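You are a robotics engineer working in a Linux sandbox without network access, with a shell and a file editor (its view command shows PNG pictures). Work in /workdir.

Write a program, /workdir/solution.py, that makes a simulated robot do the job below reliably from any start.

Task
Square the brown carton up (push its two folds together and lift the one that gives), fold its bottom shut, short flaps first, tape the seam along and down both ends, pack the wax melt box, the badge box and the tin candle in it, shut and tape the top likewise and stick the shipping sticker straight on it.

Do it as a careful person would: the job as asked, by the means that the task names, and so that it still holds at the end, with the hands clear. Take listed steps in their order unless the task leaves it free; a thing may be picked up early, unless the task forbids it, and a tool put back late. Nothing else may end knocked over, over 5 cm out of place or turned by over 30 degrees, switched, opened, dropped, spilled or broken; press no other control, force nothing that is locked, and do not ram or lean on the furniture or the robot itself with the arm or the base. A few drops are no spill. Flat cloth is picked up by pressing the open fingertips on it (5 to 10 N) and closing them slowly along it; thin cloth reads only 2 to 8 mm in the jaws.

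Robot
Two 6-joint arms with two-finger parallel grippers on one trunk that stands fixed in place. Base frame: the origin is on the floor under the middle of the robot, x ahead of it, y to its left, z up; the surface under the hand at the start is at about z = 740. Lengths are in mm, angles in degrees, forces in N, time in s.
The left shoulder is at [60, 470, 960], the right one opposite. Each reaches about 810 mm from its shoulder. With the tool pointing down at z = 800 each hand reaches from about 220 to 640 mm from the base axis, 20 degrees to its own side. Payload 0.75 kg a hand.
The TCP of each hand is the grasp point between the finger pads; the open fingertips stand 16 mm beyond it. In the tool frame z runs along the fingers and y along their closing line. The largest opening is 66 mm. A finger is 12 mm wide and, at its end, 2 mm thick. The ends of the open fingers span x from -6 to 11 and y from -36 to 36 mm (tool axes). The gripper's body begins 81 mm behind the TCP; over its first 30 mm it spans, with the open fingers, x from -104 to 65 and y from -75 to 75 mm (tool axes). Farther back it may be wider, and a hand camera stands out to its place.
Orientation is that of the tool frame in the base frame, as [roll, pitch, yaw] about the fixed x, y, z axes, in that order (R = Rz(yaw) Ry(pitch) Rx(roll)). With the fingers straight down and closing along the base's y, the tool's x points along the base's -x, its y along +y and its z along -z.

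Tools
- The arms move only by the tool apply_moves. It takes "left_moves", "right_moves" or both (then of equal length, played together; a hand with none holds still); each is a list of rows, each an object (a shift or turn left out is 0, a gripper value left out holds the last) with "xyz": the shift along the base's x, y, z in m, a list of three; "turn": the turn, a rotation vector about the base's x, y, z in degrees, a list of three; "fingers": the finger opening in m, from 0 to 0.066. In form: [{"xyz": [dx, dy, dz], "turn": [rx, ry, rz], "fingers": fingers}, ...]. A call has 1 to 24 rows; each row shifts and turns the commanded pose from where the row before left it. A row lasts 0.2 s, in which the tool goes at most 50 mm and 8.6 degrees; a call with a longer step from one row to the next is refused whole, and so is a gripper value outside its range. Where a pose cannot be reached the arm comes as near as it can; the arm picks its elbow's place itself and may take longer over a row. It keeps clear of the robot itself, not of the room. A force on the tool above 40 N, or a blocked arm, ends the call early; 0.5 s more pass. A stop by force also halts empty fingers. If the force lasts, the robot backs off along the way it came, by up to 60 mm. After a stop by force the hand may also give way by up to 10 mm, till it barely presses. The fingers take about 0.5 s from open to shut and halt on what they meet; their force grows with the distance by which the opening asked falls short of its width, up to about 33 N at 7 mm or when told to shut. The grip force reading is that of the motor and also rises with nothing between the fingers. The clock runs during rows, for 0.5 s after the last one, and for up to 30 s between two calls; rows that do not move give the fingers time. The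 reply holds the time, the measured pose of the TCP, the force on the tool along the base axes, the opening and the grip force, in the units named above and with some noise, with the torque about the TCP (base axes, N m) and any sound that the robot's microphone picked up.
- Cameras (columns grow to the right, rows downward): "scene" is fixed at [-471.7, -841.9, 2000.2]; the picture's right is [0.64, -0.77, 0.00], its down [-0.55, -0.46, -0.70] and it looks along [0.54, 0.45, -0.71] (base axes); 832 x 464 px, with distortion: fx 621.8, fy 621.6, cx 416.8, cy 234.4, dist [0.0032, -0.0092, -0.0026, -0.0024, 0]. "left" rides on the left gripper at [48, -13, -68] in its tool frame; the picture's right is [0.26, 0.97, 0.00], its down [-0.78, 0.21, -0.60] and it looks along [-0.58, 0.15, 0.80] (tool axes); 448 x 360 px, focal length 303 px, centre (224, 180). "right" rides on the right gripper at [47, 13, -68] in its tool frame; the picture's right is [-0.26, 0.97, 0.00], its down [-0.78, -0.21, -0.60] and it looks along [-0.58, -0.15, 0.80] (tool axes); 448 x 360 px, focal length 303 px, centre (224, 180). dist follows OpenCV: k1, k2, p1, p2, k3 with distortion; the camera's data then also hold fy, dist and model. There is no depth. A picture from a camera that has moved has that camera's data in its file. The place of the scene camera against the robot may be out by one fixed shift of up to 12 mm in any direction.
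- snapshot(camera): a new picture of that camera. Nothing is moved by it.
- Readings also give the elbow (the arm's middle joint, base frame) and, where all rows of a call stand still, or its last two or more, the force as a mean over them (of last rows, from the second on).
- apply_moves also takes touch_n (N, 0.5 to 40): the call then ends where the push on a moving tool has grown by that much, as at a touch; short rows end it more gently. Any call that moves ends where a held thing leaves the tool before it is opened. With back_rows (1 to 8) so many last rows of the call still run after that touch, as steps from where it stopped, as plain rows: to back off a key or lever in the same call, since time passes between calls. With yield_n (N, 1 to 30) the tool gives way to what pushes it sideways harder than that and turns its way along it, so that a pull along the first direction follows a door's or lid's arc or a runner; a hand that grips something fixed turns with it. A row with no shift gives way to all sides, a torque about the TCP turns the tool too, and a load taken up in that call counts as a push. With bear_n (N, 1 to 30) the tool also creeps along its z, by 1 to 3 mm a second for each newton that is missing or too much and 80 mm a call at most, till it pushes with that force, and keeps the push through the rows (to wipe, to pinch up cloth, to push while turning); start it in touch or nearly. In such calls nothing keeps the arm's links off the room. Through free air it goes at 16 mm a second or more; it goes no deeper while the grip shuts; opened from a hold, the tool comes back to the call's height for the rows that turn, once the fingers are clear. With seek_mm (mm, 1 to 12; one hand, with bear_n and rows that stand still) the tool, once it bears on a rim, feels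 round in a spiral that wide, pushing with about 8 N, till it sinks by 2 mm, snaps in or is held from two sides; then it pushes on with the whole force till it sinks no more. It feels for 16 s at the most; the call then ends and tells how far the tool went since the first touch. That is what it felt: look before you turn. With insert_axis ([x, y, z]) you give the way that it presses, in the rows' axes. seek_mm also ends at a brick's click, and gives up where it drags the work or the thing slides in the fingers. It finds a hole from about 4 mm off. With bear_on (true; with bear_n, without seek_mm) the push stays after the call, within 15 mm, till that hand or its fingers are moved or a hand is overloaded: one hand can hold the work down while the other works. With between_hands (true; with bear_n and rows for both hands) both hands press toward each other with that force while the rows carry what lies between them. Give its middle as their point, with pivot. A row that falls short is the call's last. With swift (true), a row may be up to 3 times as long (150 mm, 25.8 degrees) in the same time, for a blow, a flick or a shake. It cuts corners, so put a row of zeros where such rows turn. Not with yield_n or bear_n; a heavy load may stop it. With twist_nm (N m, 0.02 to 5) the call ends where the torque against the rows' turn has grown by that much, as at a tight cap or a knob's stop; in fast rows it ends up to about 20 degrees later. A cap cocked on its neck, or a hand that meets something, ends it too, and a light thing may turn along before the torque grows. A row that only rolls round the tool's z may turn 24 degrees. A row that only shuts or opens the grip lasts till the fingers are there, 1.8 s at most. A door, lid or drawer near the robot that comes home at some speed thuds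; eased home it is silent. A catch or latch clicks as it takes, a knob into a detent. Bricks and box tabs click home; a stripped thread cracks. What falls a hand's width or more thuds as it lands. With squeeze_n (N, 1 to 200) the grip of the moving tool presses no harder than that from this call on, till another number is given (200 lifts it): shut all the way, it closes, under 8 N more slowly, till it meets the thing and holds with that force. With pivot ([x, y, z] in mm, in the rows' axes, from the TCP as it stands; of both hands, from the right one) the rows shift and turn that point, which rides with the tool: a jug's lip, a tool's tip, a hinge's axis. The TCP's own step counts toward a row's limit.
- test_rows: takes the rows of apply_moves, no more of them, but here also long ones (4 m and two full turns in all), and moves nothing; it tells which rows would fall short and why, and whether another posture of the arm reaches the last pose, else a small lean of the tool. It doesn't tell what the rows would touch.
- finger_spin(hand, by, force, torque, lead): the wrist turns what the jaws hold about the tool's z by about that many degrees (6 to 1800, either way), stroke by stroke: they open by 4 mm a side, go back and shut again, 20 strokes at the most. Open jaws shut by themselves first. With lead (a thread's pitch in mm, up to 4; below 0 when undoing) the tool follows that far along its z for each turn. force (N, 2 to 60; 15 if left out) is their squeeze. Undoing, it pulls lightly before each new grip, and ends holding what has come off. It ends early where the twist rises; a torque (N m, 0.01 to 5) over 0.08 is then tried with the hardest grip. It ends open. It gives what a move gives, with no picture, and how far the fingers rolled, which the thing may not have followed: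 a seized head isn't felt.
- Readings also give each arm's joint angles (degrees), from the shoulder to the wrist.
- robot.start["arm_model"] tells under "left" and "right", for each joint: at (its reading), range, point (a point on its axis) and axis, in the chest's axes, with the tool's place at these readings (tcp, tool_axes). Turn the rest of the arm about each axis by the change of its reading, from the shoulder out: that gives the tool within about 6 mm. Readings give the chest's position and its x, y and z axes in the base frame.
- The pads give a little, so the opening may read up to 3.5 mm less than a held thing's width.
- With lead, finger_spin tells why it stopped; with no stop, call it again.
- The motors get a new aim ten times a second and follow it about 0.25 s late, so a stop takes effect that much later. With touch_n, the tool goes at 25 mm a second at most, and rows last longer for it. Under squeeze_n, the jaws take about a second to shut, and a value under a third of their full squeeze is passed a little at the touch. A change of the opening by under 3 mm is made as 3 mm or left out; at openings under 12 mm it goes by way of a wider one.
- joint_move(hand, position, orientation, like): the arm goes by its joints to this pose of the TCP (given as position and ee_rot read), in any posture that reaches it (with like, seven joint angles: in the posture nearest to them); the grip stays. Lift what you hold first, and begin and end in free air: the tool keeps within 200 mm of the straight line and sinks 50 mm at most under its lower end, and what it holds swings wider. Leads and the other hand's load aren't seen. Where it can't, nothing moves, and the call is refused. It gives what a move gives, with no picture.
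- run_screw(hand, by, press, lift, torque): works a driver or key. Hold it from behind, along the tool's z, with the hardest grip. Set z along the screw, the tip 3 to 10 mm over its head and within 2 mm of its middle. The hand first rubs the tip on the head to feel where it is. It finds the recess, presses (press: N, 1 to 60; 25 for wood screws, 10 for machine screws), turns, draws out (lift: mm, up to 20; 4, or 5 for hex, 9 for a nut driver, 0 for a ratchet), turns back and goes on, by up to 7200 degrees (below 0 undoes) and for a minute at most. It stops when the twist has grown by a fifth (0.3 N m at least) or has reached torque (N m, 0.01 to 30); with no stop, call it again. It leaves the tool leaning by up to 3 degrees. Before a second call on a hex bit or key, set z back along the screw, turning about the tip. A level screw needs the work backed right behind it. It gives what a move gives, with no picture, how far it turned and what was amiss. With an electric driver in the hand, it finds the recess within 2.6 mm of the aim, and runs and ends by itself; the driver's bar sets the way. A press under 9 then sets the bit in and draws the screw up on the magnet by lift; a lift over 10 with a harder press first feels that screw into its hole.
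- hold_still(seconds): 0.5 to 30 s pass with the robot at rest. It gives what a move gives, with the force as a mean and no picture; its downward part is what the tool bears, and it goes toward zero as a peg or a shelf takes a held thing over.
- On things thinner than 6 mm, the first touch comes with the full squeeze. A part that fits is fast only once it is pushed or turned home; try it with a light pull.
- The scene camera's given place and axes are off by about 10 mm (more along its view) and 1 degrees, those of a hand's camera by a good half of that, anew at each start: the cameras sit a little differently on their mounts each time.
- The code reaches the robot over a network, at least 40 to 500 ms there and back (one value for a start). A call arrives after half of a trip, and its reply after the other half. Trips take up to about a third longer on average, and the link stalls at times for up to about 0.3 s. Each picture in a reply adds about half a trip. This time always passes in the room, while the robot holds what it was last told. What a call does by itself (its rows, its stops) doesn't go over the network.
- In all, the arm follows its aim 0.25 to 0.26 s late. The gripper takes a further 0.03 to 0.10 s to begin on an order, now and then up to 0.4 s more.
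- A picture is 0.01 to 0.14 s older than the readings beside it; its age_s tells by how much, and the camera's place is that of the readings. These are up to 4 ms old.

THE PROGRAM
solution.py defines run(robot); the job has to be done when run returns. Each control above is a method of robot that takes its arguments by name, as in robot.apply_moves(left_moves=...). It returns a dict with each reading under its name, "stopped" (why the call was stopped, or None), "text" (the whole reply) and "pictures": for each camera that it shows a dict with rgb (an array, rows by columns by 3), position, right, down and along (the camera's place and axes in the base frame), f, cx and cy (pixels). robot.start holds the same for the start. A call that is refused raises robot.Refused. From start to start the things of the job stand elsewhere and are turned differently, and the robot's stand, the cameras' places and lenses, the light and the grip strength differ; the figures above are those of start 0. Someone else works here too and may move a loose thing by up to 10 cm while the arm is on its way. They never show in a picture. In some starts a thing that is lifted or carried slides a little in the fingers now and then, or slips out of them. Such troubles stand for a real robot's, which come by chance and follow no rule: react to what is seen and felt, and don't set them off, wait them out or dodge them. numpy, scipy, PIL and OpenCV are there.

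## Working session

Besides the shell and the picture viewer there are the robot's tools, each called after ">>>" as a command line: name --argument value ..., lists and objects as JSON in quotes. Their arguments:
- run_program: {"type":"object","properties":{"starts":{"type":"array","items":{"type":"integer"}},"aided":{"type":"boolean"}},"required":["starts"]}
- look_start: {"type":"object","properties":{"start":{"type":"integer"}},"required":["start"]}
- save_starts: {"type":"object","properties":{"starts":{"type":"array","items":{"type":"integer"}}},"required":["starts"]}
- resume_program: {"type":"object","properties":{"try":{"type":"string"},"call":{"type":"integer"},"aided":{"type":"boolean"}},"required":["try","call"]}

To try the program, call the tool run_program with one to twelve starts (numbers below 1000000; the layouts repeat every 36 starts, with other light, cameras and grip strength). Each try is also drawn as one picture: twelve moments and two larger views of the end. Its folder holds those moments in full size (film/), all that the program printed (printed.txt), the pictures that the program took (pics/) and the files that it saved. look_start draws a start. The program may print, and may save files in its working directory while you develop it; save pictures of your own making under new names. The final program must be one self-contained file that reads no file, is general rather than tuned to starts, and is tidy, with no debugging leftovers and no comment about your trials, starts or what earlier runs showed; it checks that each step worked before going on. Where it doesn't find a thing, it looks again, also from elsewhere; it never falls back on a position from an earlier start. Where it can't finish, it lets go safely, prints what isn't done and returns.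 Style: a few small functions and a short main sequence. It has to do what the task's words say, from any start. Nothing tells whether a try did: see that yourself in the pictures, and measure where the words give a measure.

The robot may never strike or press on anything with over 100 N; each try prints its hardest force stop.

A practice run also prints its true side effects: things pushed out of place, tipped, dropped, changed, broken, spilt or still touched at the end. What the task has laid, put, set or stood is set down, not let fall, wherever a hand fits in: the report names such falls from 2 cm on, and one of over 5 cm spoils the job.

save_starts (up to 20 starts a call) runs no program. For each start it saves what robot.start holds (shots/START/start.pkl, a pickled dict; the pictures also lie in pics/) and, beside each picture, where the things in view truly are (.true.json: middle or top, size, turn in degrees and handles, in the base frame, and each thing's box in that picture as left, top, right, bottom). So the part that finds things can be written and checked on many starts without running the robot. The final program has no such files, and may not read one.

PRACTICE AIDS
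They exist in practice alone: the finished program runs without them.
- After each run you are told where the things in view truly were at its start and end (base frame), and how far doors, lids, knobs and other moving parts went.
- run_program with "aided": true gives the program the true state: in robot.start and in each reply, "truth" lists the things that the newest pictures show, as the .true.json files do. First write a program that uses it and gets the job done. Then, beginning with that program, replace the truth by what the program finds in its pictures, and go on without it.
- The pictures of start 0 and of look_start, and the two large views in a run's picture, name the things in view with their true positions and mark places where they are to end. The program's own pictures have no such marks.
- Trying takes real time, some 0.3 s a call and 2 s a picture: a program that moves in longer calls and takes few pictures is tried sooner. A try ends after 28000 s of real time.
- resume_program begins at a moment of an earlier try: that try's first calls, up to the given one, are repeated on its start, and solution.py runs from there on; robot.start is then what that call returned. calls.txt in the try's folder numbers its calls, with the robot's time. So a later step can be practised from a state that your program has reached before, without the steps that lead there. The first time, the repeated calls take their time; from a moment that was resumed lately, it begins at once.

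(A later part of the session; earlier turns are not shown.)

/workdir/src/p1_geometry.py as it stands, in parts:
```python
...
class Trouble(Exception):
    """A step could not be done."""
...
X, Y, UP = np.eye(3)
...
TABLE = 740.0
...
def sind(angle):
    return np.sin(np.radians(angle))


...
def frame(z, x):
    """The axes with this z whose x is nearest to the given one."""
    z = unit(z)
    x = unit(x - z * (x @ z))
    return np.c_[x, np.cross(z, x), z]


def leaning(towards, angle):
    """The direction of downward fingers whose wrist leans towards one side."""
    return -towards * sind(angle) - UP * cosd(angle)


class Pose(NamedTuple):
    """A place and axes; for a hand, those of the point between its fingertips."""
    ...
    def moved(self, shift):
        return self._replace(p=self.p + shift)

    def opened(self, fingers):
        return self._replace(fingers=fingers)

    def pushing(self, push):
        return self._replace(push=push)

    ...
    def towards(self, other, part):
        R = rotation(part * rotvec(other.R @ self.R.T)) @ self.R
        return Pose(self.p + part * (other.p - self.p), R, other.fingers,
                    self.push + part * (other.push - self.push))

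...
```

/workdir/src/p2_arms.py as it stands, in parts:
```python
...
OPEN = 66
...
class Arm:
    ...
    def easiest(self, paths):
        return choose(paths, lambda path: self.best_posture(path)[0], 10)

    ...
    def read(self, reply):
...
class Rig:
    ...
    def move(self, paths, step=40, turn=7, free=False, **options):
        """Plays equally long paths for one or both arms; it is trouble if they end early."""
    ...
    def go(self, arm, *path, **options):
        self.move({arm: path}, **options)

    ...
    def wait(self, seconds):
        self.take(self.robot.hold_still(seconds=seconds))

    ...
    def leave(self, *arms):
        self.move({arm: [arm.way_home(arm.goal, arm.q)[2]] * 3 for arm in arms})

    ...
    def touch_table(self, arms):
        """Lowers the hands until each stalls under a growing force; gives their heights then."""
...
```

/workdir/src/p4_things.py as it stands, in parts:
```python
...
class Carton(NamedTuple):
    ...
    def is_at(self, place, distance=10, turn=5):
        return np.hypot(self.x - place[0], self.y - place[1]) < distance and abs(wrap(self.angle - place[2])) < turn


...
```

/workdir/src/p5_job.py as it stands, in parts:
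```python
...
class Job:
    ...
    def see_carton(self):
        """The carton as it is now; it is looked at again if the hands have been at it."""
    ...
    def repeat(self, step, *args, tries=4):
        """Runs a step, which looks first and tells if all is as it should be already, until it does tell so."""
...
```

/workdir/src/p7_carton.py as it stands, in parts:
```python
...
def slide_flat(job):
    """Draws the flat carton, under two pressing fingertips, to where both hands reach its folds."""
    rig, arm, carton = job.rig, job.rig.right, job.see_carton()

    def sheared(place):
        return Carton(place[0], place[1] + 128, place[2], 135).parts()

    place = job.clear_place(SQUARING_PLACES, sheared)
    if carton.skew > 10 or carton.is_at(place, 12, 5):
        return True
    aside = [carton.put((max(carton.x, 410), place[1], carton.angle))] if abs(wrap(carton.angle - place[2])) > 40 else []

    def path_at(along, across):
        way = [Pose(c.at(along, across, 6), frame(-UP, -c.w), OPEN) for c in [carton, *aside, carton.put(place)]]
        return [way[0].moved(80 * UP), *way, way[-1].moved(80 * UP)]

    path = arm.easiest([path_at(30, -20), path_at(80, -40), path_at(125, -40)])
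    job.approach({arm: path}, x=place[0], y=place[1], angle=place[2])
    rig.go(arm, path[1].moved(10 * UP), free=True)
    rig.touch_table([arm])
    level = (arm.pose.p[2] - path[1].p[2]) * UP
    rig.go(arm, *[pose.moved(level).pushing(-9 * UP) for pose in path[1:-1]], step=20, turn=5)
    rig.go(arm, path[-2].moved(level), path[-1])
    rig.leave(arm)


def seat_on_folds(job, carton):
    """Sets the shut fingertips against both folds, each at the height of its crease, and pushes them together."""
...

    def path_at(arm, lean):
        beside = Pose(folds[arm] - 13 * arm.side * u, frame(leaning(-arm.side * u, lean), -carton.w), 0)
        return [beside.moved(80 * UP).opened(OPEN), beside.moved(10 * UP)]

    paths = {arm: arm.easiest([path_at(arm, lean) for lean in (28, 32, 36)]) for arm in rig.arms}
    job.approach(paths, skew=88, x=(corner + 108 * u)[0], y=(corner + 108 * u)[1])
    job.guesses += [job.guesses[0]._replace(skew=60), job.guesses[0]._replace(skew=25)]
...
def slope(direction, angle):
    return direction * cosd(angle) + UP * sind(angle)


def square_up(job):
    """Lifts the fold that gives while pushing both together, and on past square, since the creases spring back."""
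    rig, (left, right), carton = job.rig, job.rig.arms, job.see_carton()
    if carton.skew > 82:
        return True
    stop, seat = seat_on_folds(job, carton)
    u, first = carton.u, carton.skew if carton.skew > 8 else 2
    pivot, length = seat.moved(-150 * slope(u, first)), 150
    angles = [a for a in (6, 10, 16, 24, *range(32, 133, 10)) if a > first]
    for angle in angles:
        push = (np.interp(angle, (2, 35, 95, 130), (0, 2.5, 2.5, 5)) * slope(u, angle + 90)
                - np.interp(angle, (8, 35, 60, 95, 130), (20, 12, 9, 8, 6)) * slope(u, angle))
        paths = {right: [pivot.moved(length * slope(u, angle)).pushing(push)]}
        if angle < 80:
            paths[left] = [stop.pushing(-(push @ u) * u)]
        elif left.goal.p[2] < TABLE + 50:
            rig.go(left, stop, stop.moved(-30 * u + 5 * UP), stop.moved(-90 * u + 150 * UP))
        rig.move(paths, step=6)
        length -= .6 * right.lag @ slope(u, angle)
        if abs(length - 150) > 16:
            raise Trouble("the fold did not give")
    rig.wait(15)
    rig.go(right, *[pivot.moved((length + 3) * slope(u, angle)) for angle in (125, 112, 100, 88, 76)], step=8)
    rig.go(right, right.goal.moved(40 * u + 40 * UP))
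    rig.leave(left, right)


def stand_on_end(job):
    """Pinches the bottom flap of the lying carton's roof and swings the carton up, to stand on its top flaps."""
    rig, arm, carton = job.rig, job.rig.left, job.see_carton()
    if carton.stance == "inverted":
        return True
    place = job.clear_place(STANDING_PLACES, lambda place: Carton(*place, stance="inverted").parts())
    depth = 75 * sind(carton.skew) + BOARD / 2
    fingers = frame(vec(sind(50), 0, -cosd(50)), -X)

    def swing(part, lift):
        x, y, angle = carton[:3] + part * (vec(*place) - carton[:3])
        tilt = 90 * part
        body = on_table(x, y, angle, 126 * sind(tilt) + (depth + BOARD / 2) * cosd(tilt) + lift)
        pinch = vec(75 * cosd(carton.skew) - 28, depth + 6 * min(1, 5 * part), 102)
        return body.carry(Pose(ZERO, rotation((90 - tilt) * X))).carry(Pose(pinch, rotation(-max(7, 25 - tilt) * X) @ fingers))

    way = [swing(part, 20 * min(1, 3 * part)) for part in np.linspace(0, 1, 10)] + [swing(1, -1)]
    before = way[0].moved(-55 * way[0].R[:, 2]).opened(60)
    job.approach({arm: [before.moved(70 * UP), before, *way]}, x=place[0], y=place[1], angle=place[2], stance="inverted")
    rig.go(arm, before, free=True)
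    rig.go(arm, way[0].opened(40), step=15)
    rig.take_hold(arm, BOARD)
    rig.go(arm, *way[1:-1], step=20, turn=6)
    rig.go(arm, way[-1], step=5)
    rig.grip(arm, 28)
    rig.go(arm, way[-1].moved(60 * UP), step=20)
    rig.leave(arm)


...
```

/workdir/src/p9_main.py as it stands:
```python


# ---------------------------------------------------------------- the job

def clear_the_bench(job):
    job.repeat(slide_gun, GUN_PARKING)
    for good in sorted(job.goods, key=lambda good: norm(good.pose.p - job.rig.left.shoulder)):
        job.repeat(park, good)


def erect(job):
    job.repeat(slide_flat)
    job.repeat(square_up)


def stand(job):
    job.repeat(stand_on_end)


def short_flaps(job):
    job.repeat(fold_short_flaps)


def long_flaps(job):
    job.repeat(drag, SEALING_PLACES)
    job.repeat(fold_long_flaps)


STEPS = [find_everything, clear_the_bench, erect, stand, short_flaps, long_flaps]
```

View /workdir/runs/079_start0/film.png

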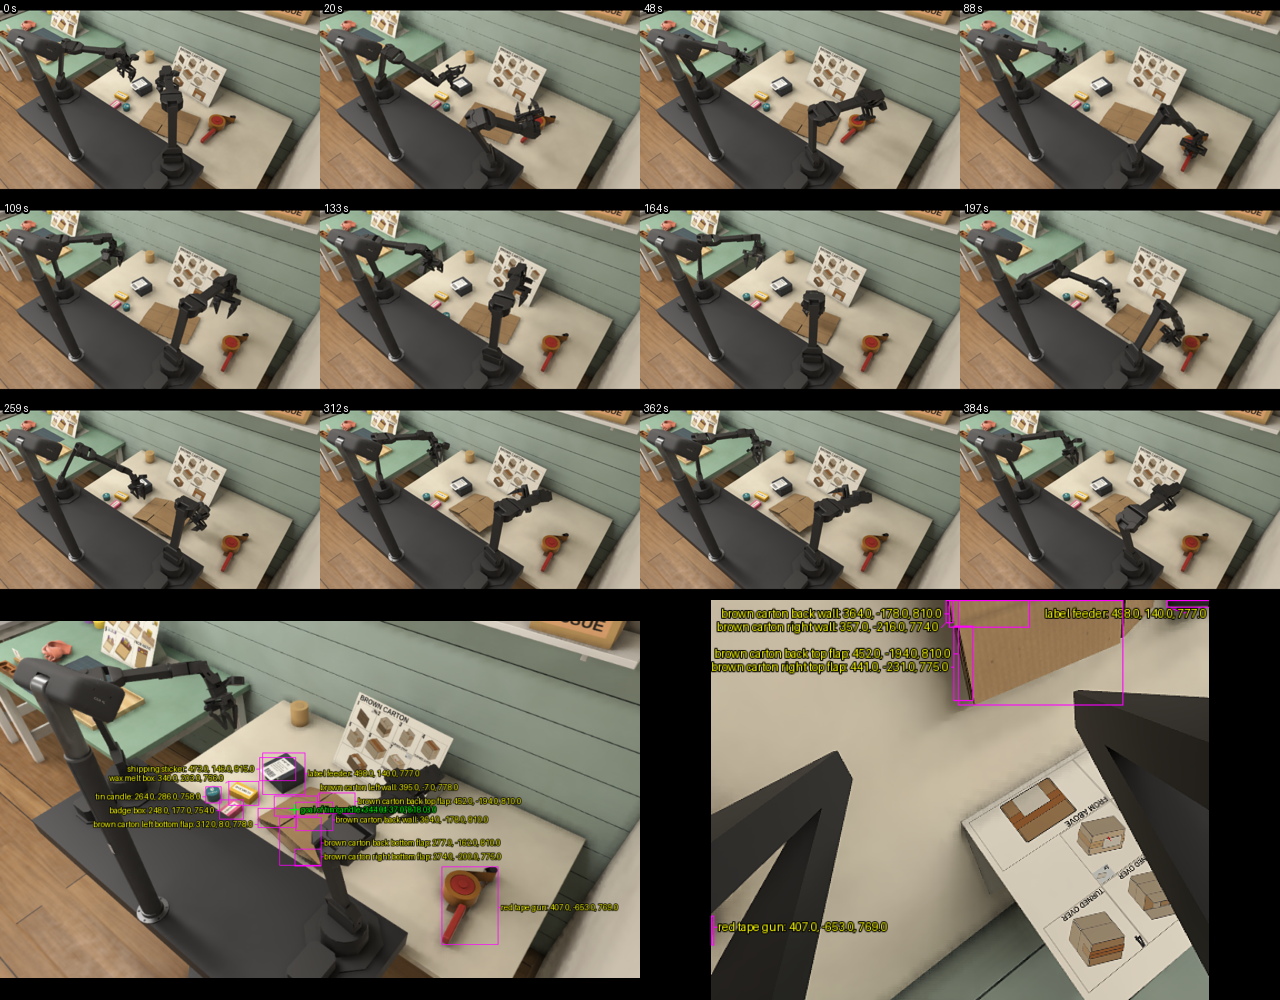

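```bash
cd /workdir; grep -ln "13[02]" tools/e[12]*.py tools/e3[0-5].py; tools/lg 079_start13 | sed -n '/==== erect/,$p' | grep -v jump | cut -c1-150 | grep -E "##|square_up r" | head -50
```

```text
tools/e1.py
tools/e25.py
tools/e26.py
tools/e27.py
tools/e28.py
tools/e33.py
tools/e34.py
tools/e35.py
 ## [130] approach lying 336.1 -282.7 -113.0 0.9 flaps 0 0 0 0 q 0.95 (1s) | true 338.4 -281.1 746.5 az -112.5 uz 0.00 vz 0.00 th 2 ft=0 fb=0 bt=0 bb=
 ## [146] see_carton lying 346.1 -339.2 -92.2 1.2 flaps 0 0 0 0 q 0.97 (1s) | true 348.8 -337.1 746.5 az -91.6 uz 0.00 vz 0.00 th 2 ft=0 fb=0 bt=0 bb=
 ## [152] approach lying 344.7 -337.7 -92.2 1.6 flaps 0 0 0 0 q 0.87 (1s) | true 348.7 -337.1 746.3 az -91.6 uz -0.00 vz -0.00 th 2 ft=0 fb=0 rt=0 bt=
[176] square_up r 347.3 -517.9 759.1 e 5.8 0.5 4.8 F 2 -22 0 P 1 20 -2 op 0.0 q -29 23 127 39 49 -55
[177] square_up r 346.7 -516.1 770.1 e 5.1 0.8 5.5 F 2 -21 0 P 1 19 -3 op 0.0 q -29 21 128 38 50 -53
[178] square_up r 345.9 -512.1 785.0 e 4.2 1.2 5.1 F 2 -19 2 P 1 17 -4 op 0.0 q -28 18 128 37 52 -51
[179] square_up r 345.5 -503.8 804.2 e 3.6 2.5 4.6 F 4 -16 4 P 1 15 -5 op 0.0 q -27 14 128 36 55 -48
[180] square_up r 344.6 -494.4 822.4 e 2.2 1.8 4.5 F 2 -13 3 P 0 12 -5 op 0.0 q -25 11 129 35 57 -45
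[181] square_up r 345.0 -477.6 843.4 e 2.1 3.3 4.3 F 3 -10 5 P 0 10 -6 op 0.0 q -22 7 129 35 59 -40
[182] square_up r 343.7 -457.7 861.3 e 0.1 4.1 4.1 F 4 -7 4 P 0 8 -6 op 0.0 q -18 3 129 35 61 -36
[183] square_up r 343.7 -435.1 875.4 e -0.8 5.0 3.6 F 4 -5 4 P 0 6 -7 op 0.0 q -14 0 129 35 62 -31
[184] square_up r 343.2 -412.9 884.2 e -2.2 3.1 1.7 F 2 -3 4 P 0 5 -7 op 0.0 q -10 -2 129 35 61 -26
[186] square_up r 339.5 -385.5 886.7 e -6.9 4.9 -2.1 F 2 0 -1 P 0 4 -8 op 0.0 q -4 -3 130 35 60 -21
[187] square_up r 341.1 -362.9 887.1 e -6.2 1.1 -1.5 F 0 0 -2 P 0 2 -8 op 0.0 q 1 -3 130 36 58 -17
[188] square_up r 341.7 -339.2 879.1 e -6.6 -0.9 -5.4 F -2 0 0 P 0 1 -8 op 0.0 q 6 -1 130 37 55 -14
[189] square_up r 343.2 -316.4 868.1 e -6.0 -1.8 -5.7 F -3 0 0 P 0 1 -8 op 0.0 q 10 1 129 38 51 -12
[190] square_up r 344.0 -296.6 853.7 e -6.0 -2.6 -5.5 F -3 0 1 P 0 0 -8 op 0.0 q 14 4 129 40 47 -11
[191] square_up r 344.5 -280.3 836.5 e -6.2 -3.6 -5.1 F -3 0 1 P 0 0 -8 op 0.0 q 17 7 129 43 43 -12
[193] square_up r 343.0 -401.9 872.3 e -2.9 0.8 0.1 F 0 1 0 P 0 0 0 op 0.0 q -7 0 130 36 59 -25
[194] square_up r 340.2 -441.6 913.0 e -4.1 1.0 0.7 F 0 -1 -2 P 0 0 0 op 0.0 q -15 -4 126 32 69 -26
 ## [200] see_carton lying 347.2 -220.3 -92.5 22.0 flaps 0 0 0 0 q 0.94 (3s) | true 349.3 -217.9 772.0 az -92.0 uz -0.00 vz -0.00 th 22 ft=0 rt=1 rb=0
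 ## [206] approach lying 347.2 -218.9 -92.6 21.3 flaps 0 0 0 0 q 0.98 (1s) | true 349.3 -217.9 772.0 az -92.0 uz -0.00 vz -0.00 th 22 ft=0 fb=0 rt=1 r
[228] square_up r 342.1 -391.4 802.3 e 1.8 1.4 3.5 F -3 -16 5 P 1 15 -5 op 0.0 q -6 10 135 46 45 -37
[229] square_up r 342.8 -380.9 821.4 e 2.1 2.1 4.0 F 0 -12 5 P 1 12 -5 op 0.0 q -4 7 135 45 47 -33
[230] square_up r 343.5 -364.7 842.1 e 2.2 2.7 3.8 F 0 -9 7 P 0 10 -6 op 0.0 q -1 3 134 43 49 -26
[231] square_up r 343.2 -346.0 859.6 e 1.0 2.5 3.1 F 1 -6 4 P 0 8 -6 op 0.0 q 3 1 132 41 50 -20
[232] square_up r 343.4 -324.6 873.0 e 0.3 2.2 1.7 F 1 -4 4 P 0 6 -7 op 0.0 q 8 -1 131 40 51 -14
[233] square_up r 343.7 -302.4 882.7 e -0.5 0.3 0.9 F 0 -4 6 P 0 5 -7 op 0.0 q 12 -1 129 39 51 -8
[235] square_up r 337.6 -275.3 882.0 e -7.7 1.7 -6.2 F -3 -2 1 P 0 4 -8 op 0.0 q 18 0 127 38 50 -3
[236] square_up r 340.3 -252.8 878.4 e -6.1 -2.0 -7.4 F -2 -1 1 P 0 2 -8 op 0.0 q 22 2 126 38 48 0
[237] square_up r 342.0 -228.5 870.4 e -5.5 -2.5 -7.8 F -2 -1 0 P 0 1 -8 op 0.0 q 26 5 124 38 45 3
[238] square_up r 344.0 -206.5 859.2 e -4.4 -2.5 -7.2 F -2 -2 0 P 0 1 -8 op 0.0 q 29 8 122 39 43 6
 ## TROUBLE the fold did not give
 ## [251] see_carton lying 348.7 -165.0 -90.3 24.5 flaps 0 0 0 0 q 1.02 (2s) | true 350.7 -163.0 775.0 az -90.0 uz -0.00 vz 0.00 th 25 rt=1 rb=0 bt=0 
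 ## [257] approach lying 349.0 -164.1 -90.7 23.9 flaps 0 0 0 0 q 0.98 (1s) | true 350.7 -163.0 775.0 az -90.0 uz -0.00 vz 0.00 th 25 fb=1 rt=1 rb=0 bt
[279] square_up r 348.7 -329.4 822.2 e 1.9 1.6 4.3 F 0 -11 5 P 0 12 -5 op 0.0 q 6 9 132 46 44 -26
[280] square_up r 347.6 -313.8 843.0 e 0.7 1.9 3.9 F 2 -9 5 P 0 10 -6 op 0.0 q 9 5 131 44 46 -20
[281] square_up r 346.3 -294.3 860.6 e -0.7 2.6 3.1 F 0 -6 4 P 0 8 -6 op 0.0 q 13 3 129 42 48 -13
[282] square_up r 344.2 -274.0 873.7 e -3.0 1.0 1.3 F 1 -4 3 P 0 6 -7 op 0.0 q 17 2 127 40 48 -7
[283] square_up r 342.2 -249.8 885.0 e -5.2 1.1 2.0 F -2 -2 0 P 0 5 -7 op 0.0 q 22 2 125 38 49 -2
[285] square_up r 340.0 -224.6 883.6 e -7.5 0.5 -6.4 F -2 -1 0 P 0 4 -8 op 0.0 q 26 4 122 37 48 3
[286] square_up r 340.6 -200.9 880.1 e -7.0 -2.4 -7.4 F -2 -1 0 P 0 2 -8 op 0.0 q 30 6 120 36 47 7
[287] square_up r 342.3 -179.2 871.9 e -5.5 -5.5 -8.1 F -2 -2 1 P 0 1 -8 op 0.0 q 33 9 117 36 45 10
[288] square_up r 343.6 -156.3 859.7 e -4.4 -4.7 -7.9 F -2 -2 0 P 0 1 -8 op 0.0 q 36 13 115 36 42 12
 ## TROUBLE the fold did not give
 ## [301] see_carton lying 350.3 -119.1 -90.4 26.2 flaps 0 0 0 0 q 0.96 (2s) | true 351.8 -116.6 777.5 az -90.1 uz 0.00 vz 0.00 th 27 rt=1 rb=0 bt=0 b
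 ## [307] approach lying 350.6 -118.2 -90.7 26.0 flaps 0 0 0 0 q 0.91 (1s) | true 351.8 -116.7 777.5 az -90.1 uz 0.00 vz 0.00 th 27 fb=1 rt=1 rb=0 bt=
[325] square_up r 348.2 -283.8 822.3 e 1.6 1.6 4.6 F 1 -12 5 P 0 12 -5 op 0.0 q 15 10 131 48 41 -19
[326] square_up r 347.0 -268.7 842.7 e 0.4 1.4 3.7 F 1 -10 4 P 0 10 -6 op 0.0 q 18 7 129 45 43 -13
[327] square_up r 344.9 -249.4 860.5 e -1.9 2.0 2.9 F 1 -6 3 P 0 8 -6 op 0.0 q 21 5 127 42 45 -6
```

```bash
cd /workdir; cat tools/e25.py | head -70; grep -n "13[02]" tools/e3[345].py | cut -c1-200
```

```text
def run(robot):
    b=Bot(robot)
    b.by('right',A(0,-40,60),f=60,free=True)
    B=truth_box(b); u=B['R'][:,0]; c0=B['c'].copy(); a0=np.degrees(np.arctan2(u[1],u[0])); th=B['th']
    be,ga,sag=42,20,13; c1=A(340,-110,0); a1=-62
    g=A(75*cosd(th)+105-58,-126+24,75*sind(th)+1.7)
    z=A(-sind(be),cosd(be),0); G=frame(z,x=-np.cross([0,0,1],z))
    def pose(t,up=0):
        u=az(a0+(a1-a0)*t); ph=90*t
        M=rot(u,-ph)@np.c_[u,np.cross(UP,u),UP]
        c=c0+(c1-c0)*t; c[2]=740+126*sind(ph)+(75*sind(th)+3.5)*cosd(ph)+up
        R=rot(u,-max(sag,ga-ph))@M@G
        return c+M@(g+A(0,0,50*sind(sag)*min(1,t*5))),R
    P=[pose(t,20*min(1,t*3)) for t in np.linspace(0,1,10)]
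    m,Q=trace('right',P); log(m,Q[0])
    p,R=P[0]
    b.jump('right',p-50*R[:,2]+40*UP,R,like=Q[0]); b.go('right',p-45*R[:,2],R,60,free=True)
    b.go('right',p,R,40,step=15); truth_box(b)
    b.grip('right',0); truth_box(b)
    b.play({'right':P[1:]},step=20,turn=6,tag='carry'); truth_box(b)
    b.go('right',*pose(1,0),step=8,tag='down'); truth_box(b)
    b.grip('right',28); truth_box(b)
    b.by('right',50*UP,step=20); B=truth_box(b)
    u=unit(B['R'][:,0]*A(1,1,0)); w=np.cross(UP,u); c=B['c']*A(1,1,0)+913*UP; L=35
    RS={h:frame(s*u*sind(L)-UP*cosd(L),x=s*u) for h,s in SIDE.items()}
    def at(h,ph,r=55,off=5): s=SIDE[h]; return c-s*u*105+r*(s*u*sind(ph)+UP*cosd(ph))+off*(-s*u*cosd(ph)+UP*sind(ph))
    for h in ('left','right'):
        p=at(h,0,off=35)+70*UP; m,Q=trace(h,[(p,RS[h])]+[(at(h,a),RS[h]) for a in (0,45,90,130)]); log(h,m,Q[0]); b.jump(h,p,RS[h],like=Q[0])
    b.play({h:[(at(h,0,off=30),RS[h],0)] for h in SIDE},free=True); truth_box(b)
    b.play({h:[(at(h,0),RS[h],0)] for h in SIDE},step=8); truth_box(b)
    for a in (20,40,60,80,90):
        b.play({h:[(at(h,a-10),RS[h]),(at(h,a),RS[h])] for h in SIDE},step=8,tag=f'ph{a}'); truth_box(b)
    b.snap('left'); b.snap('right')
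tools/e33.py:21:    b.go('left',c-30*u+130*UP,RL,66,free=True)
tools/e34.py:9:    mv(G(130,-50,92)); mv(G(121,-50,92,-3*u)); gunlog(b)
tools/e35.py:10:    for a in (145,140,135,130,126): mv(G(a,-50,92))
```

```bash
cd /workdir; for i in 20 21 22 23 24; do echo "-- e$i"; cat tools/e$i.py | cut -c1-220; done | head -100
```

```text
-- e20
def run(robot):
    b=Bot(robot)
    b.go('right',A(380,-420,900),DOWN,66,free=True)
    def where():
        B=truth_box(b); u,v=B['R'][:,0],B['R'][:,1]; o=B['o']*A(1,1,0)+TABLE*UP
        return u,v,lambda a,c,z:o+a*u+c*v+z*UP
    u,v,P=where(); L=28
    RL=frame(sind(L)*u-cosd(L)*UP,x=-v); RR=frame(-sind(L)*u-cosd(L)*UP,x=-v)
    b.play({'left':[(P(-118,0,70),RL,0)],'right':[(P(270,0,70),RR,0)]},free=True,quiet=True)
    b.play({'left':[(P(-118,0,12),RL,0)],'right':[(P(270,0,12),RR,0)]},free=True,quiet=True)
    Z={}
    for h in SIDE:
        r=[]
        for i in range(20):
            b.by(h,-UP,quiet=True); r.append((b.goal[h][0][2]-740,b.at(h)[2]-740,b.force(h)[2]))
            if r[-1][1]-r[-1][0]>3: break
        log(h,np.array(r[-7:]).T); Z[h]=r[-1][1]+.5
    for hl,hr in [(3.5,8.7),(4.5,9.7),(2.8,7.5)]:
        log('== variant',hl,hr)
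        b.play({h:[(b.goal[h][0]+15*UP,b.goal[h][1])] for h in SIDE},quiet=True)
        u,v,P=where()
        zl,zr=Z['left']+hl-4*sind(L),Z['right']+hr-4*sind(L)
        b.play({'left':[(P(-116,0,18),RL),(P(-116,0,zl+1),RL)],'right':[(P(266,0,22),RR),(P(266,0,zr+1),RR)]},quiet=True)
        b.play({'left':[(P(-110,0,zl),RL)],'right':[(P(260,0,zr),RR)]},quiet=True)
        b.trim('left',axis=UP,tol=.5); b.trim('right',axis=UP,tol=.5)
        for k in (2,10,20,32):
            b.play({'left':[(P(-105+k,0,zl),RL)],'right':[(P(255-k,0,zr),RR)]},step=6,tag=f'push{k}',quiet=k in(10,20))
        truth_box(b)
        for i in range(2):
            b.by('right',9*UP,tag='lift'); B=truth_box(b)
        if B['th']>4: break
        b.by('right',-18*UP,quiet=True)
        b.play({'left':[(P(-120,0,zl),RL)],'right':[(P(270,0,zr),RR)]},step=8,quiet=True)
    else: return
    for t in (20,30,45,60):
        b.go('right',P(105+150*cosd(t)-15,0,zr+150*sind(t)-5),step=8,tag=f'th{t}'); truth_box(b)
-- e21
def run(robot):
    b=Bot(robot); rng=np.random.default_rng(0)
    b.go('right',A(380,-420,900),DOWN,66,free=True)
    for z,pl,pr in ((A(0,-.5,-1),A(330,90,0),A(400,-400,0)),(A(.5,0,-1),A(360,90,0),A(560,-400,0))):
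        W={'left':(pl,frame(z,x=A(-1,0,0))),'right':(pr,frame(z*A(1,-1,1),x=A(-1,0,0)))}
        b.play({h:[(W[h][0]+830*UP,W[h][1],0),(W[h][0]+750*UP,W[h][1],0)] for h in W},free=True,quiet=True)
        for h in W: b.feel(h,-UP,30,lag=5)
        g=dict(b.goal)
        for i in range(14):
            b.play({h:[(g[h][0]+rng.normal(0,1,3)*A(7,7,1),Rot.from_rotvec(rng.normal(0,1.5,3),degrees=True).as_matrix()@g[h][1])]*3 for h in W},quiet=True,tag='id')
        b.play({h:[(g[h][0]+80*UP,g[h][1])] for h in W},quiet=True)
    pickle.dump(b.hist,open('hist.pkl','wb'))
-- e22
def run(robot):
    b=Bot(robot)
    b.go('right',A(380,-420,900),DOWN,66,free=True)
    def where():
        B=truth_box(b); u,v=B['R'][:,0],B['R'][:,1]; o=B['o']*A(1,1,0)+TABLE*UP
        return u,v,lambda a,c,z:o+a*u+c*v+z*UP
    u,v,P=where(); L=28
    RL=frame(sind(L)*u-cosd(L)*UP,x=-v); RR=frame(-sind(L)*u-cosd(L)*UP,x=-v)
    b.play({'left':[(P(-118,0,70),RL,0)],'right':[(P(270,0,70),RR,0)]},free=True,quiet=True)
    b.play({'left':[(P(-118,0,10),RL,0)],'right':[(P(270,0,10),RR,0)]},free=True,quiet=True)
    Z={h:p[2]-TABLE+.5 for h,p in b.touch(SIDE,-UP,25).items()}
    RS={'left':RL,'right':RR}; U={'left':-106,'right':256}; want={'left':Z['left']+3.3-4*sind(L),'right':Z['right']+7.9-4*sind(L)}; z=dict(want)
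    for i in range(4):
        b.play({h:[(P(U[h]-SIDE[h]*16,0,want[h]+8),RS[h]),(P(U[h]-SIDE[h]*8,0,z[h]),RS[h]),(P(U[h],0,z[h]),RS[h],0,3*SIDE[h]*u)] for h in SIDE},step=4,tag='seat')
        e={h:b.at(h)[2]-TABLE-want[h] for h in SIDE}; log('   e',e)
        if max(map(abs,e.values()))<.6: break
        for h in SIDE: z[h]-=e[h]
    p0={h:b.at(h) for h in SIDE}
    for F in (7,11,15,19):
        b.play({h:[(p0[h],RS[h],0,SIDE[h]*F*u)] for h in SIDE},step=6,tag=f'push{F}')
        if max(np.linalg.norm(b.at(h)-p0[h]) for h in SIDE)>12: truth_box(b); return
    truth_box(b)
    pl,pr=b.at('left'),b.at('right'); dr=0
    for t in [6,10,16,24,32,40,50,60,68,76,84,92,100,108,116,124,112,100,92]:
        r=cosd(t)*u+sind(t)*UP; tg=-sind(t)*u+cosd(t)*UP
        S=np.interp(t,[8,35,60,95,125],[20,12,9,8,3]); M=2.5*min(1,(t-2)/35)
        F=M*tg-S*r
        mv={'right':[(pr+(150+dr)*r-150*(cosd(2)*u+sind(2)*UP),RR,0,F)]}
        if t<=76: mv['left']=[(pl,RL,0,-(F@u)*u)]
        elif t==84: b.go('left',pl-30*u+5*UP); b.by('left',-60*u+140*UP)
        b.play(mv,step=6,tag=f'th{t}')
        dr+=.6*(b.at('right')-b.goal['right'][0])@r
        if t in(10,32,60,76,84,100,124,92): truth_box(b)
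    b.by('right',20*u+30*UP); truth_box(b)
    robot.hold_still(seconds=20); truth_box(b)
    pickle.dump(b.hist,open('hist.pkl','wb'))
-- e23
def run(robot):
    b=Bot(robot)
    B=truth_box(b); u,v=B['R'][:,0],B['R'][:,1]; c0=B['c'].copy(); c0[2]=830; a0=np.degrees(np.arctan2(u[1],u[0]))
    def hands(c,a,phi,al=25,back=0,F=0,f=60):
        u=az(a); M=rot(u,-phi)@np.c_[u,np.cross(UP,u),UP]
        return {h:(c-s*(108.5+back)*u,frame(s*u*cosd(al)+M[:,1]*sind(al),x=M[:,1]),f,s*F*u) for h,s in SIDE.items()}
    c1=A(350,-110,866); a1=-62
    path=[hands(c0+(c1-c0)*t+A(0,0,55*np.sin(np.pi*min(t*1.5,.5+.5*max(0,t-.6)/.4*.85))),a0+(a1-a0)*t,90*np.clip((t-.15)/.7,0,1),F=11) for t in np.linspace(0,1,15)]
    for h in SIDE:
        m,Q=trace(h,[p[h][:2] for p in path]); log(h,m,Q[0])
        p,R=hands(c0,a0,0,back=30)[h][:2]; b.by(h,A(0,0,60),f=60); b.jump(h,p+110*UP,R,like=Q[0])
    one=lambda H:{h:[H[h]] for h in H}
```

```bash
cd /workdir; python3 - <<'E'
p='src/p7_carton.py'; s=open(p).read()
s=s.replace('''    if carton.skew > 10 or carton.is_at(place, 12, 5):
        return True
''','''    if carton.skew > 45 or carton.is_at(place, 14, 5):
        return True
''')
s=s.replace('''        return [way[0].moved(80 * UP), *way, way[-1].moved(80 * UP)]

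    path = arm.easiest([path_at(30, -20)''','''        return [way[0].moved(above), *way, way[-1].moved(above)]

    above = (80 + 150 * sind(carton.skew)) * UP
    path = arm.easiest([path_at(30, -20)''')
s=s.replace('''    rig.go(arm, path[1].moved(10 * UP), free=True)
    rig.touch_table([arm])''','''    rig.go(arm, path[1].moved(10 * UP), step=20, free=carton.skew < 8)
    rig.touch_table([arm])''')
s=s.replace('''    def path_at(arm, lean):
        beside = Pose(folds[arm] - 13 * arm.side * u, frame(leaning(-arm.side * u, lean), -carton.w), 0)
        return [beside.moved(80 * UP).opened(OPEN), beside.moved(10 * UP)]

    paths = {arm: arm.easiest([path_at(arm, lean) for lean in (28, 32, 36)]) for arm in rig.arms}
''','''    def path_at(arm, lean, side):
        beside = Pose(folds[arm] - 13 * arm.side * u, frame(leaning(-arm.side * u, lean), side * carton.w), 0)
        return [beside.moved(80 * UP).opened(OPEN), beside.moved(10 * UP)]

    paths = {arm: arm.easiest([path_at(arm, lean, arm.side) for lean in (28, 32, 36)]) for arm in rig.arms}
''').replace("def path_at(arm, lean, side):","def path_at(arm, lean):").replace("lean), side * carton.w), 0)","lean), arm.side * carton.w), 0)").replace("path_at(arm, lean, arm.side)","path_at(arm, lean)")
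a=s.index("def square_up(job):"); b=s.index("def stand_on_end")
s=s[:a]+'''def square_up(job):
    """Lifts the fold that gives while pushing both together, and on past square, since the creases spring back.

    The left hand backs the carton as long as there is room for it; then the right one presses it to the table.
    """
    if job.see_carton().skew > 82:
        return True
    job.repeat(slide_flat)
    rig, (left, right), carton = job.rig, job.rig.arms, job.carton
    stop, seat = seat_on_folds(job, carton)
    u, first = carton.u, carton.skew if carton.skew > 8 else 2
    pivot, length = seat.moved(-150 * slope(u, first)), 150
    ducked = stop._replace(R=frame(leaning(-u, 41), carton.w))
    for angle in [a for a in (6, 10, 16, *range(24, 113, 8), 122, 132) if a > first]:
        push = (np.interp(angle, (2, 35, 95, 130), (0, 2.5, 2.5, 5)) * slope(u, angle + 90)
                - np.interp(angle, (8, 35, 65, 85, 105, 130), (20, 12, 10, 17, 17, 7)) * slope(u, angle))
        paths = {right: [pivot.moved(length * slope(u, angle)).pushing(push)]}
        if angle < 90:
            paths[left] = [stop.towards(ducked, np.interp(angle, (30, 70), (0, 1))).pushing(-(push @ u) * u)]
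        elif left.goal.p[2] < TABLE + 50:
            rig.go(left, ducked, ducked.moved(-15 * u + 10 * UP), ducked.moved(-90 * u + 170 * UP))
        rig.move(paths, step=6)
        length -= .6 * right.lag @ slope(u, angle)
        if abs(length - 150) > 12:
            raise Trouble("the fold did not give")
    rig.wait(15)
    rig.go(right, *[pivot.moved((length + 3) * slope(u, angle)) for angle in (125, 112, 100, 88, 76)], step=8)
    rig.go(right, right.goal.moved(40 * u + 40 * UP))
    rig.leave(left, right)


'''+s[b:]
open(p,'w').write(s)
p='src/p9_main.py'; s=open(p).read()
s=s.replace("    job.repeat(slide_flat)\n",""); open(p,'w').write(s)
E
tools/mockall | head -40; tools/bd from=079_start0:erect
```

```text
8 FAIL long_flaps the left arm cannot follow its path
8 2s 
 park l platform 1 [231 -15 752] 
 slide_flat place [ 340 -357 -90] 0 
 square_up l ease 0 (([ 340, -176, 744]), ([ 62, 70, 37, 24, 43, -132])) 
 drag place [ 350 -145 -20] 0 
9 4s 
 slide_flat place [ 370 -291 -90] 0 
12 1s 
 park l feeder 9 
13 3s 
 slide_flat place [ 350 -335 -90] 0 
 drag place [ 360 -130 -14] 0 
20 3s 
 slide_flat place [ 355 -324 -90] 0 
 drag place [ 360 -130 -14] 0 
22 3s 
 park l ease 2 (([571, 31, 752]), ([ 47, 68, 37, -25, 55, 54]))
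23 3s 
 park r feeder 5 
24 3s 
 park l feeder 9 
 square_up l feeder 2 
30 2s 
 park l platform -13 [272 325 793] 
 slide_flat r ease 2 (([426, -3, 831]), ([ 52, 62, 27, 0, 90, -36]))
resume 079_start0 call 99
```

```bash
cd /workdir; sed -i 's/rig.go(left, ducked, ducked.moved(-15 \* u + 10 \* UP), ducked.moved(-90 \* u + 170 \* UP))/rig.go(left, ducked, ducked.moved(-8 * u + 10 * UP), ducked.moved(-20 * u + 60 * UP), ducked.moved(-90 * u + 180 * UP))/' src/p7_carton.py; python3 tools/mock.py 24; tools/bd from=079_start0:erect
```

```text
24 4s 
    park l feeder 9 
resume 079_start0 call 99
```

>>> resume_program --try "079_start0" --call 99 --aided true

```text
start 0: the program ran to its end; ended at 598 s after 304 calls; force stops 0; side effects: none; picture: runs/080_start0/film.png
truly, at the start (base frame, mm): brown carton middle [358.0, -149.0, 742.0], turned -79.0 degrees; wax melt box middle [340.0, 203.0, 756.0], turned -85.0 degrees; brown carton inside top [314.0, -157.0, 818.0], turned -79.0 degrees; badge box middle [248.0, 177.0, 754.0], turned 1.0 degrees; tin candle middle [279.0, 95.0, 758.0], turned -152.0 degrees; shipping sticker middle [473.0, 146.0, 815.0], turned -103.0 degrees; brown carton left wall middle [352.0, -119.0, 748.0], turned to 2.0 degrees (shut 90.0, open 0.0); brown carton back wall middle [386.0, -296.0, 751.0], turned to 178.0 degrees (shut 90.0, open 0.0); brown carton front top flap middle [445.0, -131.0, 742.0], turned to 0.0 degrees (shut 90.0, open 0.0); brown carton left top flap middle [435.0, -103.0, 748.0], turned to 0.0 degrees (shut 90.0, open 0.0); brown carton front bottom flap middle [270.0, -166.0, 742.0], turned to 0.0 degrees (shut 90.0, open 0.0); brown carton left bottom flap middle [268.0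, -135.0, 748.0], turned to 0.0 degrees (shut 90.0, open 0.0); brown carton back top flap middle [474.0, -279.0, 751.0], turned to 0.0 degrees (shut 90.0, open 0.0); brown carton back bottom flap middle [299.0, -313.0, 751.0], turned to 0.0 degrees (shut 90.0, open 0.0); label feeder middle [498.0, 141.0, 777.0], turned -103.0 degrees; red tape gun middle [506.0, -491.0, 769.0], turned -8.0 degrees
truly, at the end (base frame, mm): brown carton middle [408.0, -145.0, 866.0], turned 12.0 degrees; wax melt box middle [340.0, 203.0, 756.0], turned -85.0 degrees; brown carton inside top [393.0, -70.0, 911.0], turned 12.0 degrees; badge box middle [248.0, 177.0, 754.0], turned 1.0 degrees; tin candle middle [264.0, 286.0, 758.0], turned -33.0 degrees; shipping sticker middle [473.0, 146.0, 815.0], turned -103.0 degrees; brown carton back bottom flap middle [380.0, 2.0, 955.0], turned to 5.3 degrees (shut 90.0, open 0.0); brown carton front bottom flap middle [407.0, -141.0, 955.0], turned to 7.3 degrees (shut 90.0, open 0.0); brown carton back wall middle [379.0, 5.0, 866.0], turned to 90.9 degrees (shut 90.0, open 0.0); brown carton left bottom flap middle [326.0, -84.0, 921.0], turned to 78.3 degrees (shut 90.0, open 0.0); brown carton right bottom flap middle [461.0, -56.0, 918.0], turned to 82.9 degrees (shut 90.0, open 0.0); label feeder middle [498.0, 141.0, 777.0], turned -103.0 degrees; brown carton back top flap middle [379.0, 5.0, 778.0], turned to 0.0 degrees (shut 90.0, open 0.0); brown carton left wall middle [289.0, -91.0, 866.0], turned to 89.1 degrees (shut 90.0, open 0.0); brown carton right wall middle [499.0, -48.0, 866.0], turned to 89.1 degrees (shut 90.0, open 0.0); red tape gun middle [407.0, -653.0, 769.0], turned 6.0 degrees
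truly, parts that move: brown carton left wall turns from 90 (shut) to 0 (open) degrees: 2 at the start, 2 to 135 on the way, 89.1 at the end; brown carton back wall turns from 90 (shut) to 0 (open) degrees: 178 at the start, 45 to 178 on the way, 90.9 at the end; brown carton front top flap turns from 90 (shut) to 0 (open) degrees: 0 at the start, -0.5 to 4.8 on the way, 1.1 at the end; brown carton left top flap turns from 90 (shut) to 0 (open) degrees: 0 at the start, 0 to 0 on the way, -0 at the end; brown carton front bottom flap turns from 90 (shut) to 0 (open) degrees: 0 at the start, 0 to 20.3 on the way, 7.3 at the end; brown carton left bottom flap turns from 90 (shut) to 0 (open) degrees: 0 at the start, 0 to 129.8 on the way, 78.3 at the end; brown carton back top flap turns from 90 (shut) to 0 (open) degrees: 0 at the start, -3 to 1.9 on the way, 0 at the end; brown carton back bottom flap turns from 90 (shut) to 0 (open) degrees: 0 at the start, -12.5 to 16.8 on the way, 5.3 at the end
FAILED long_flaps
```

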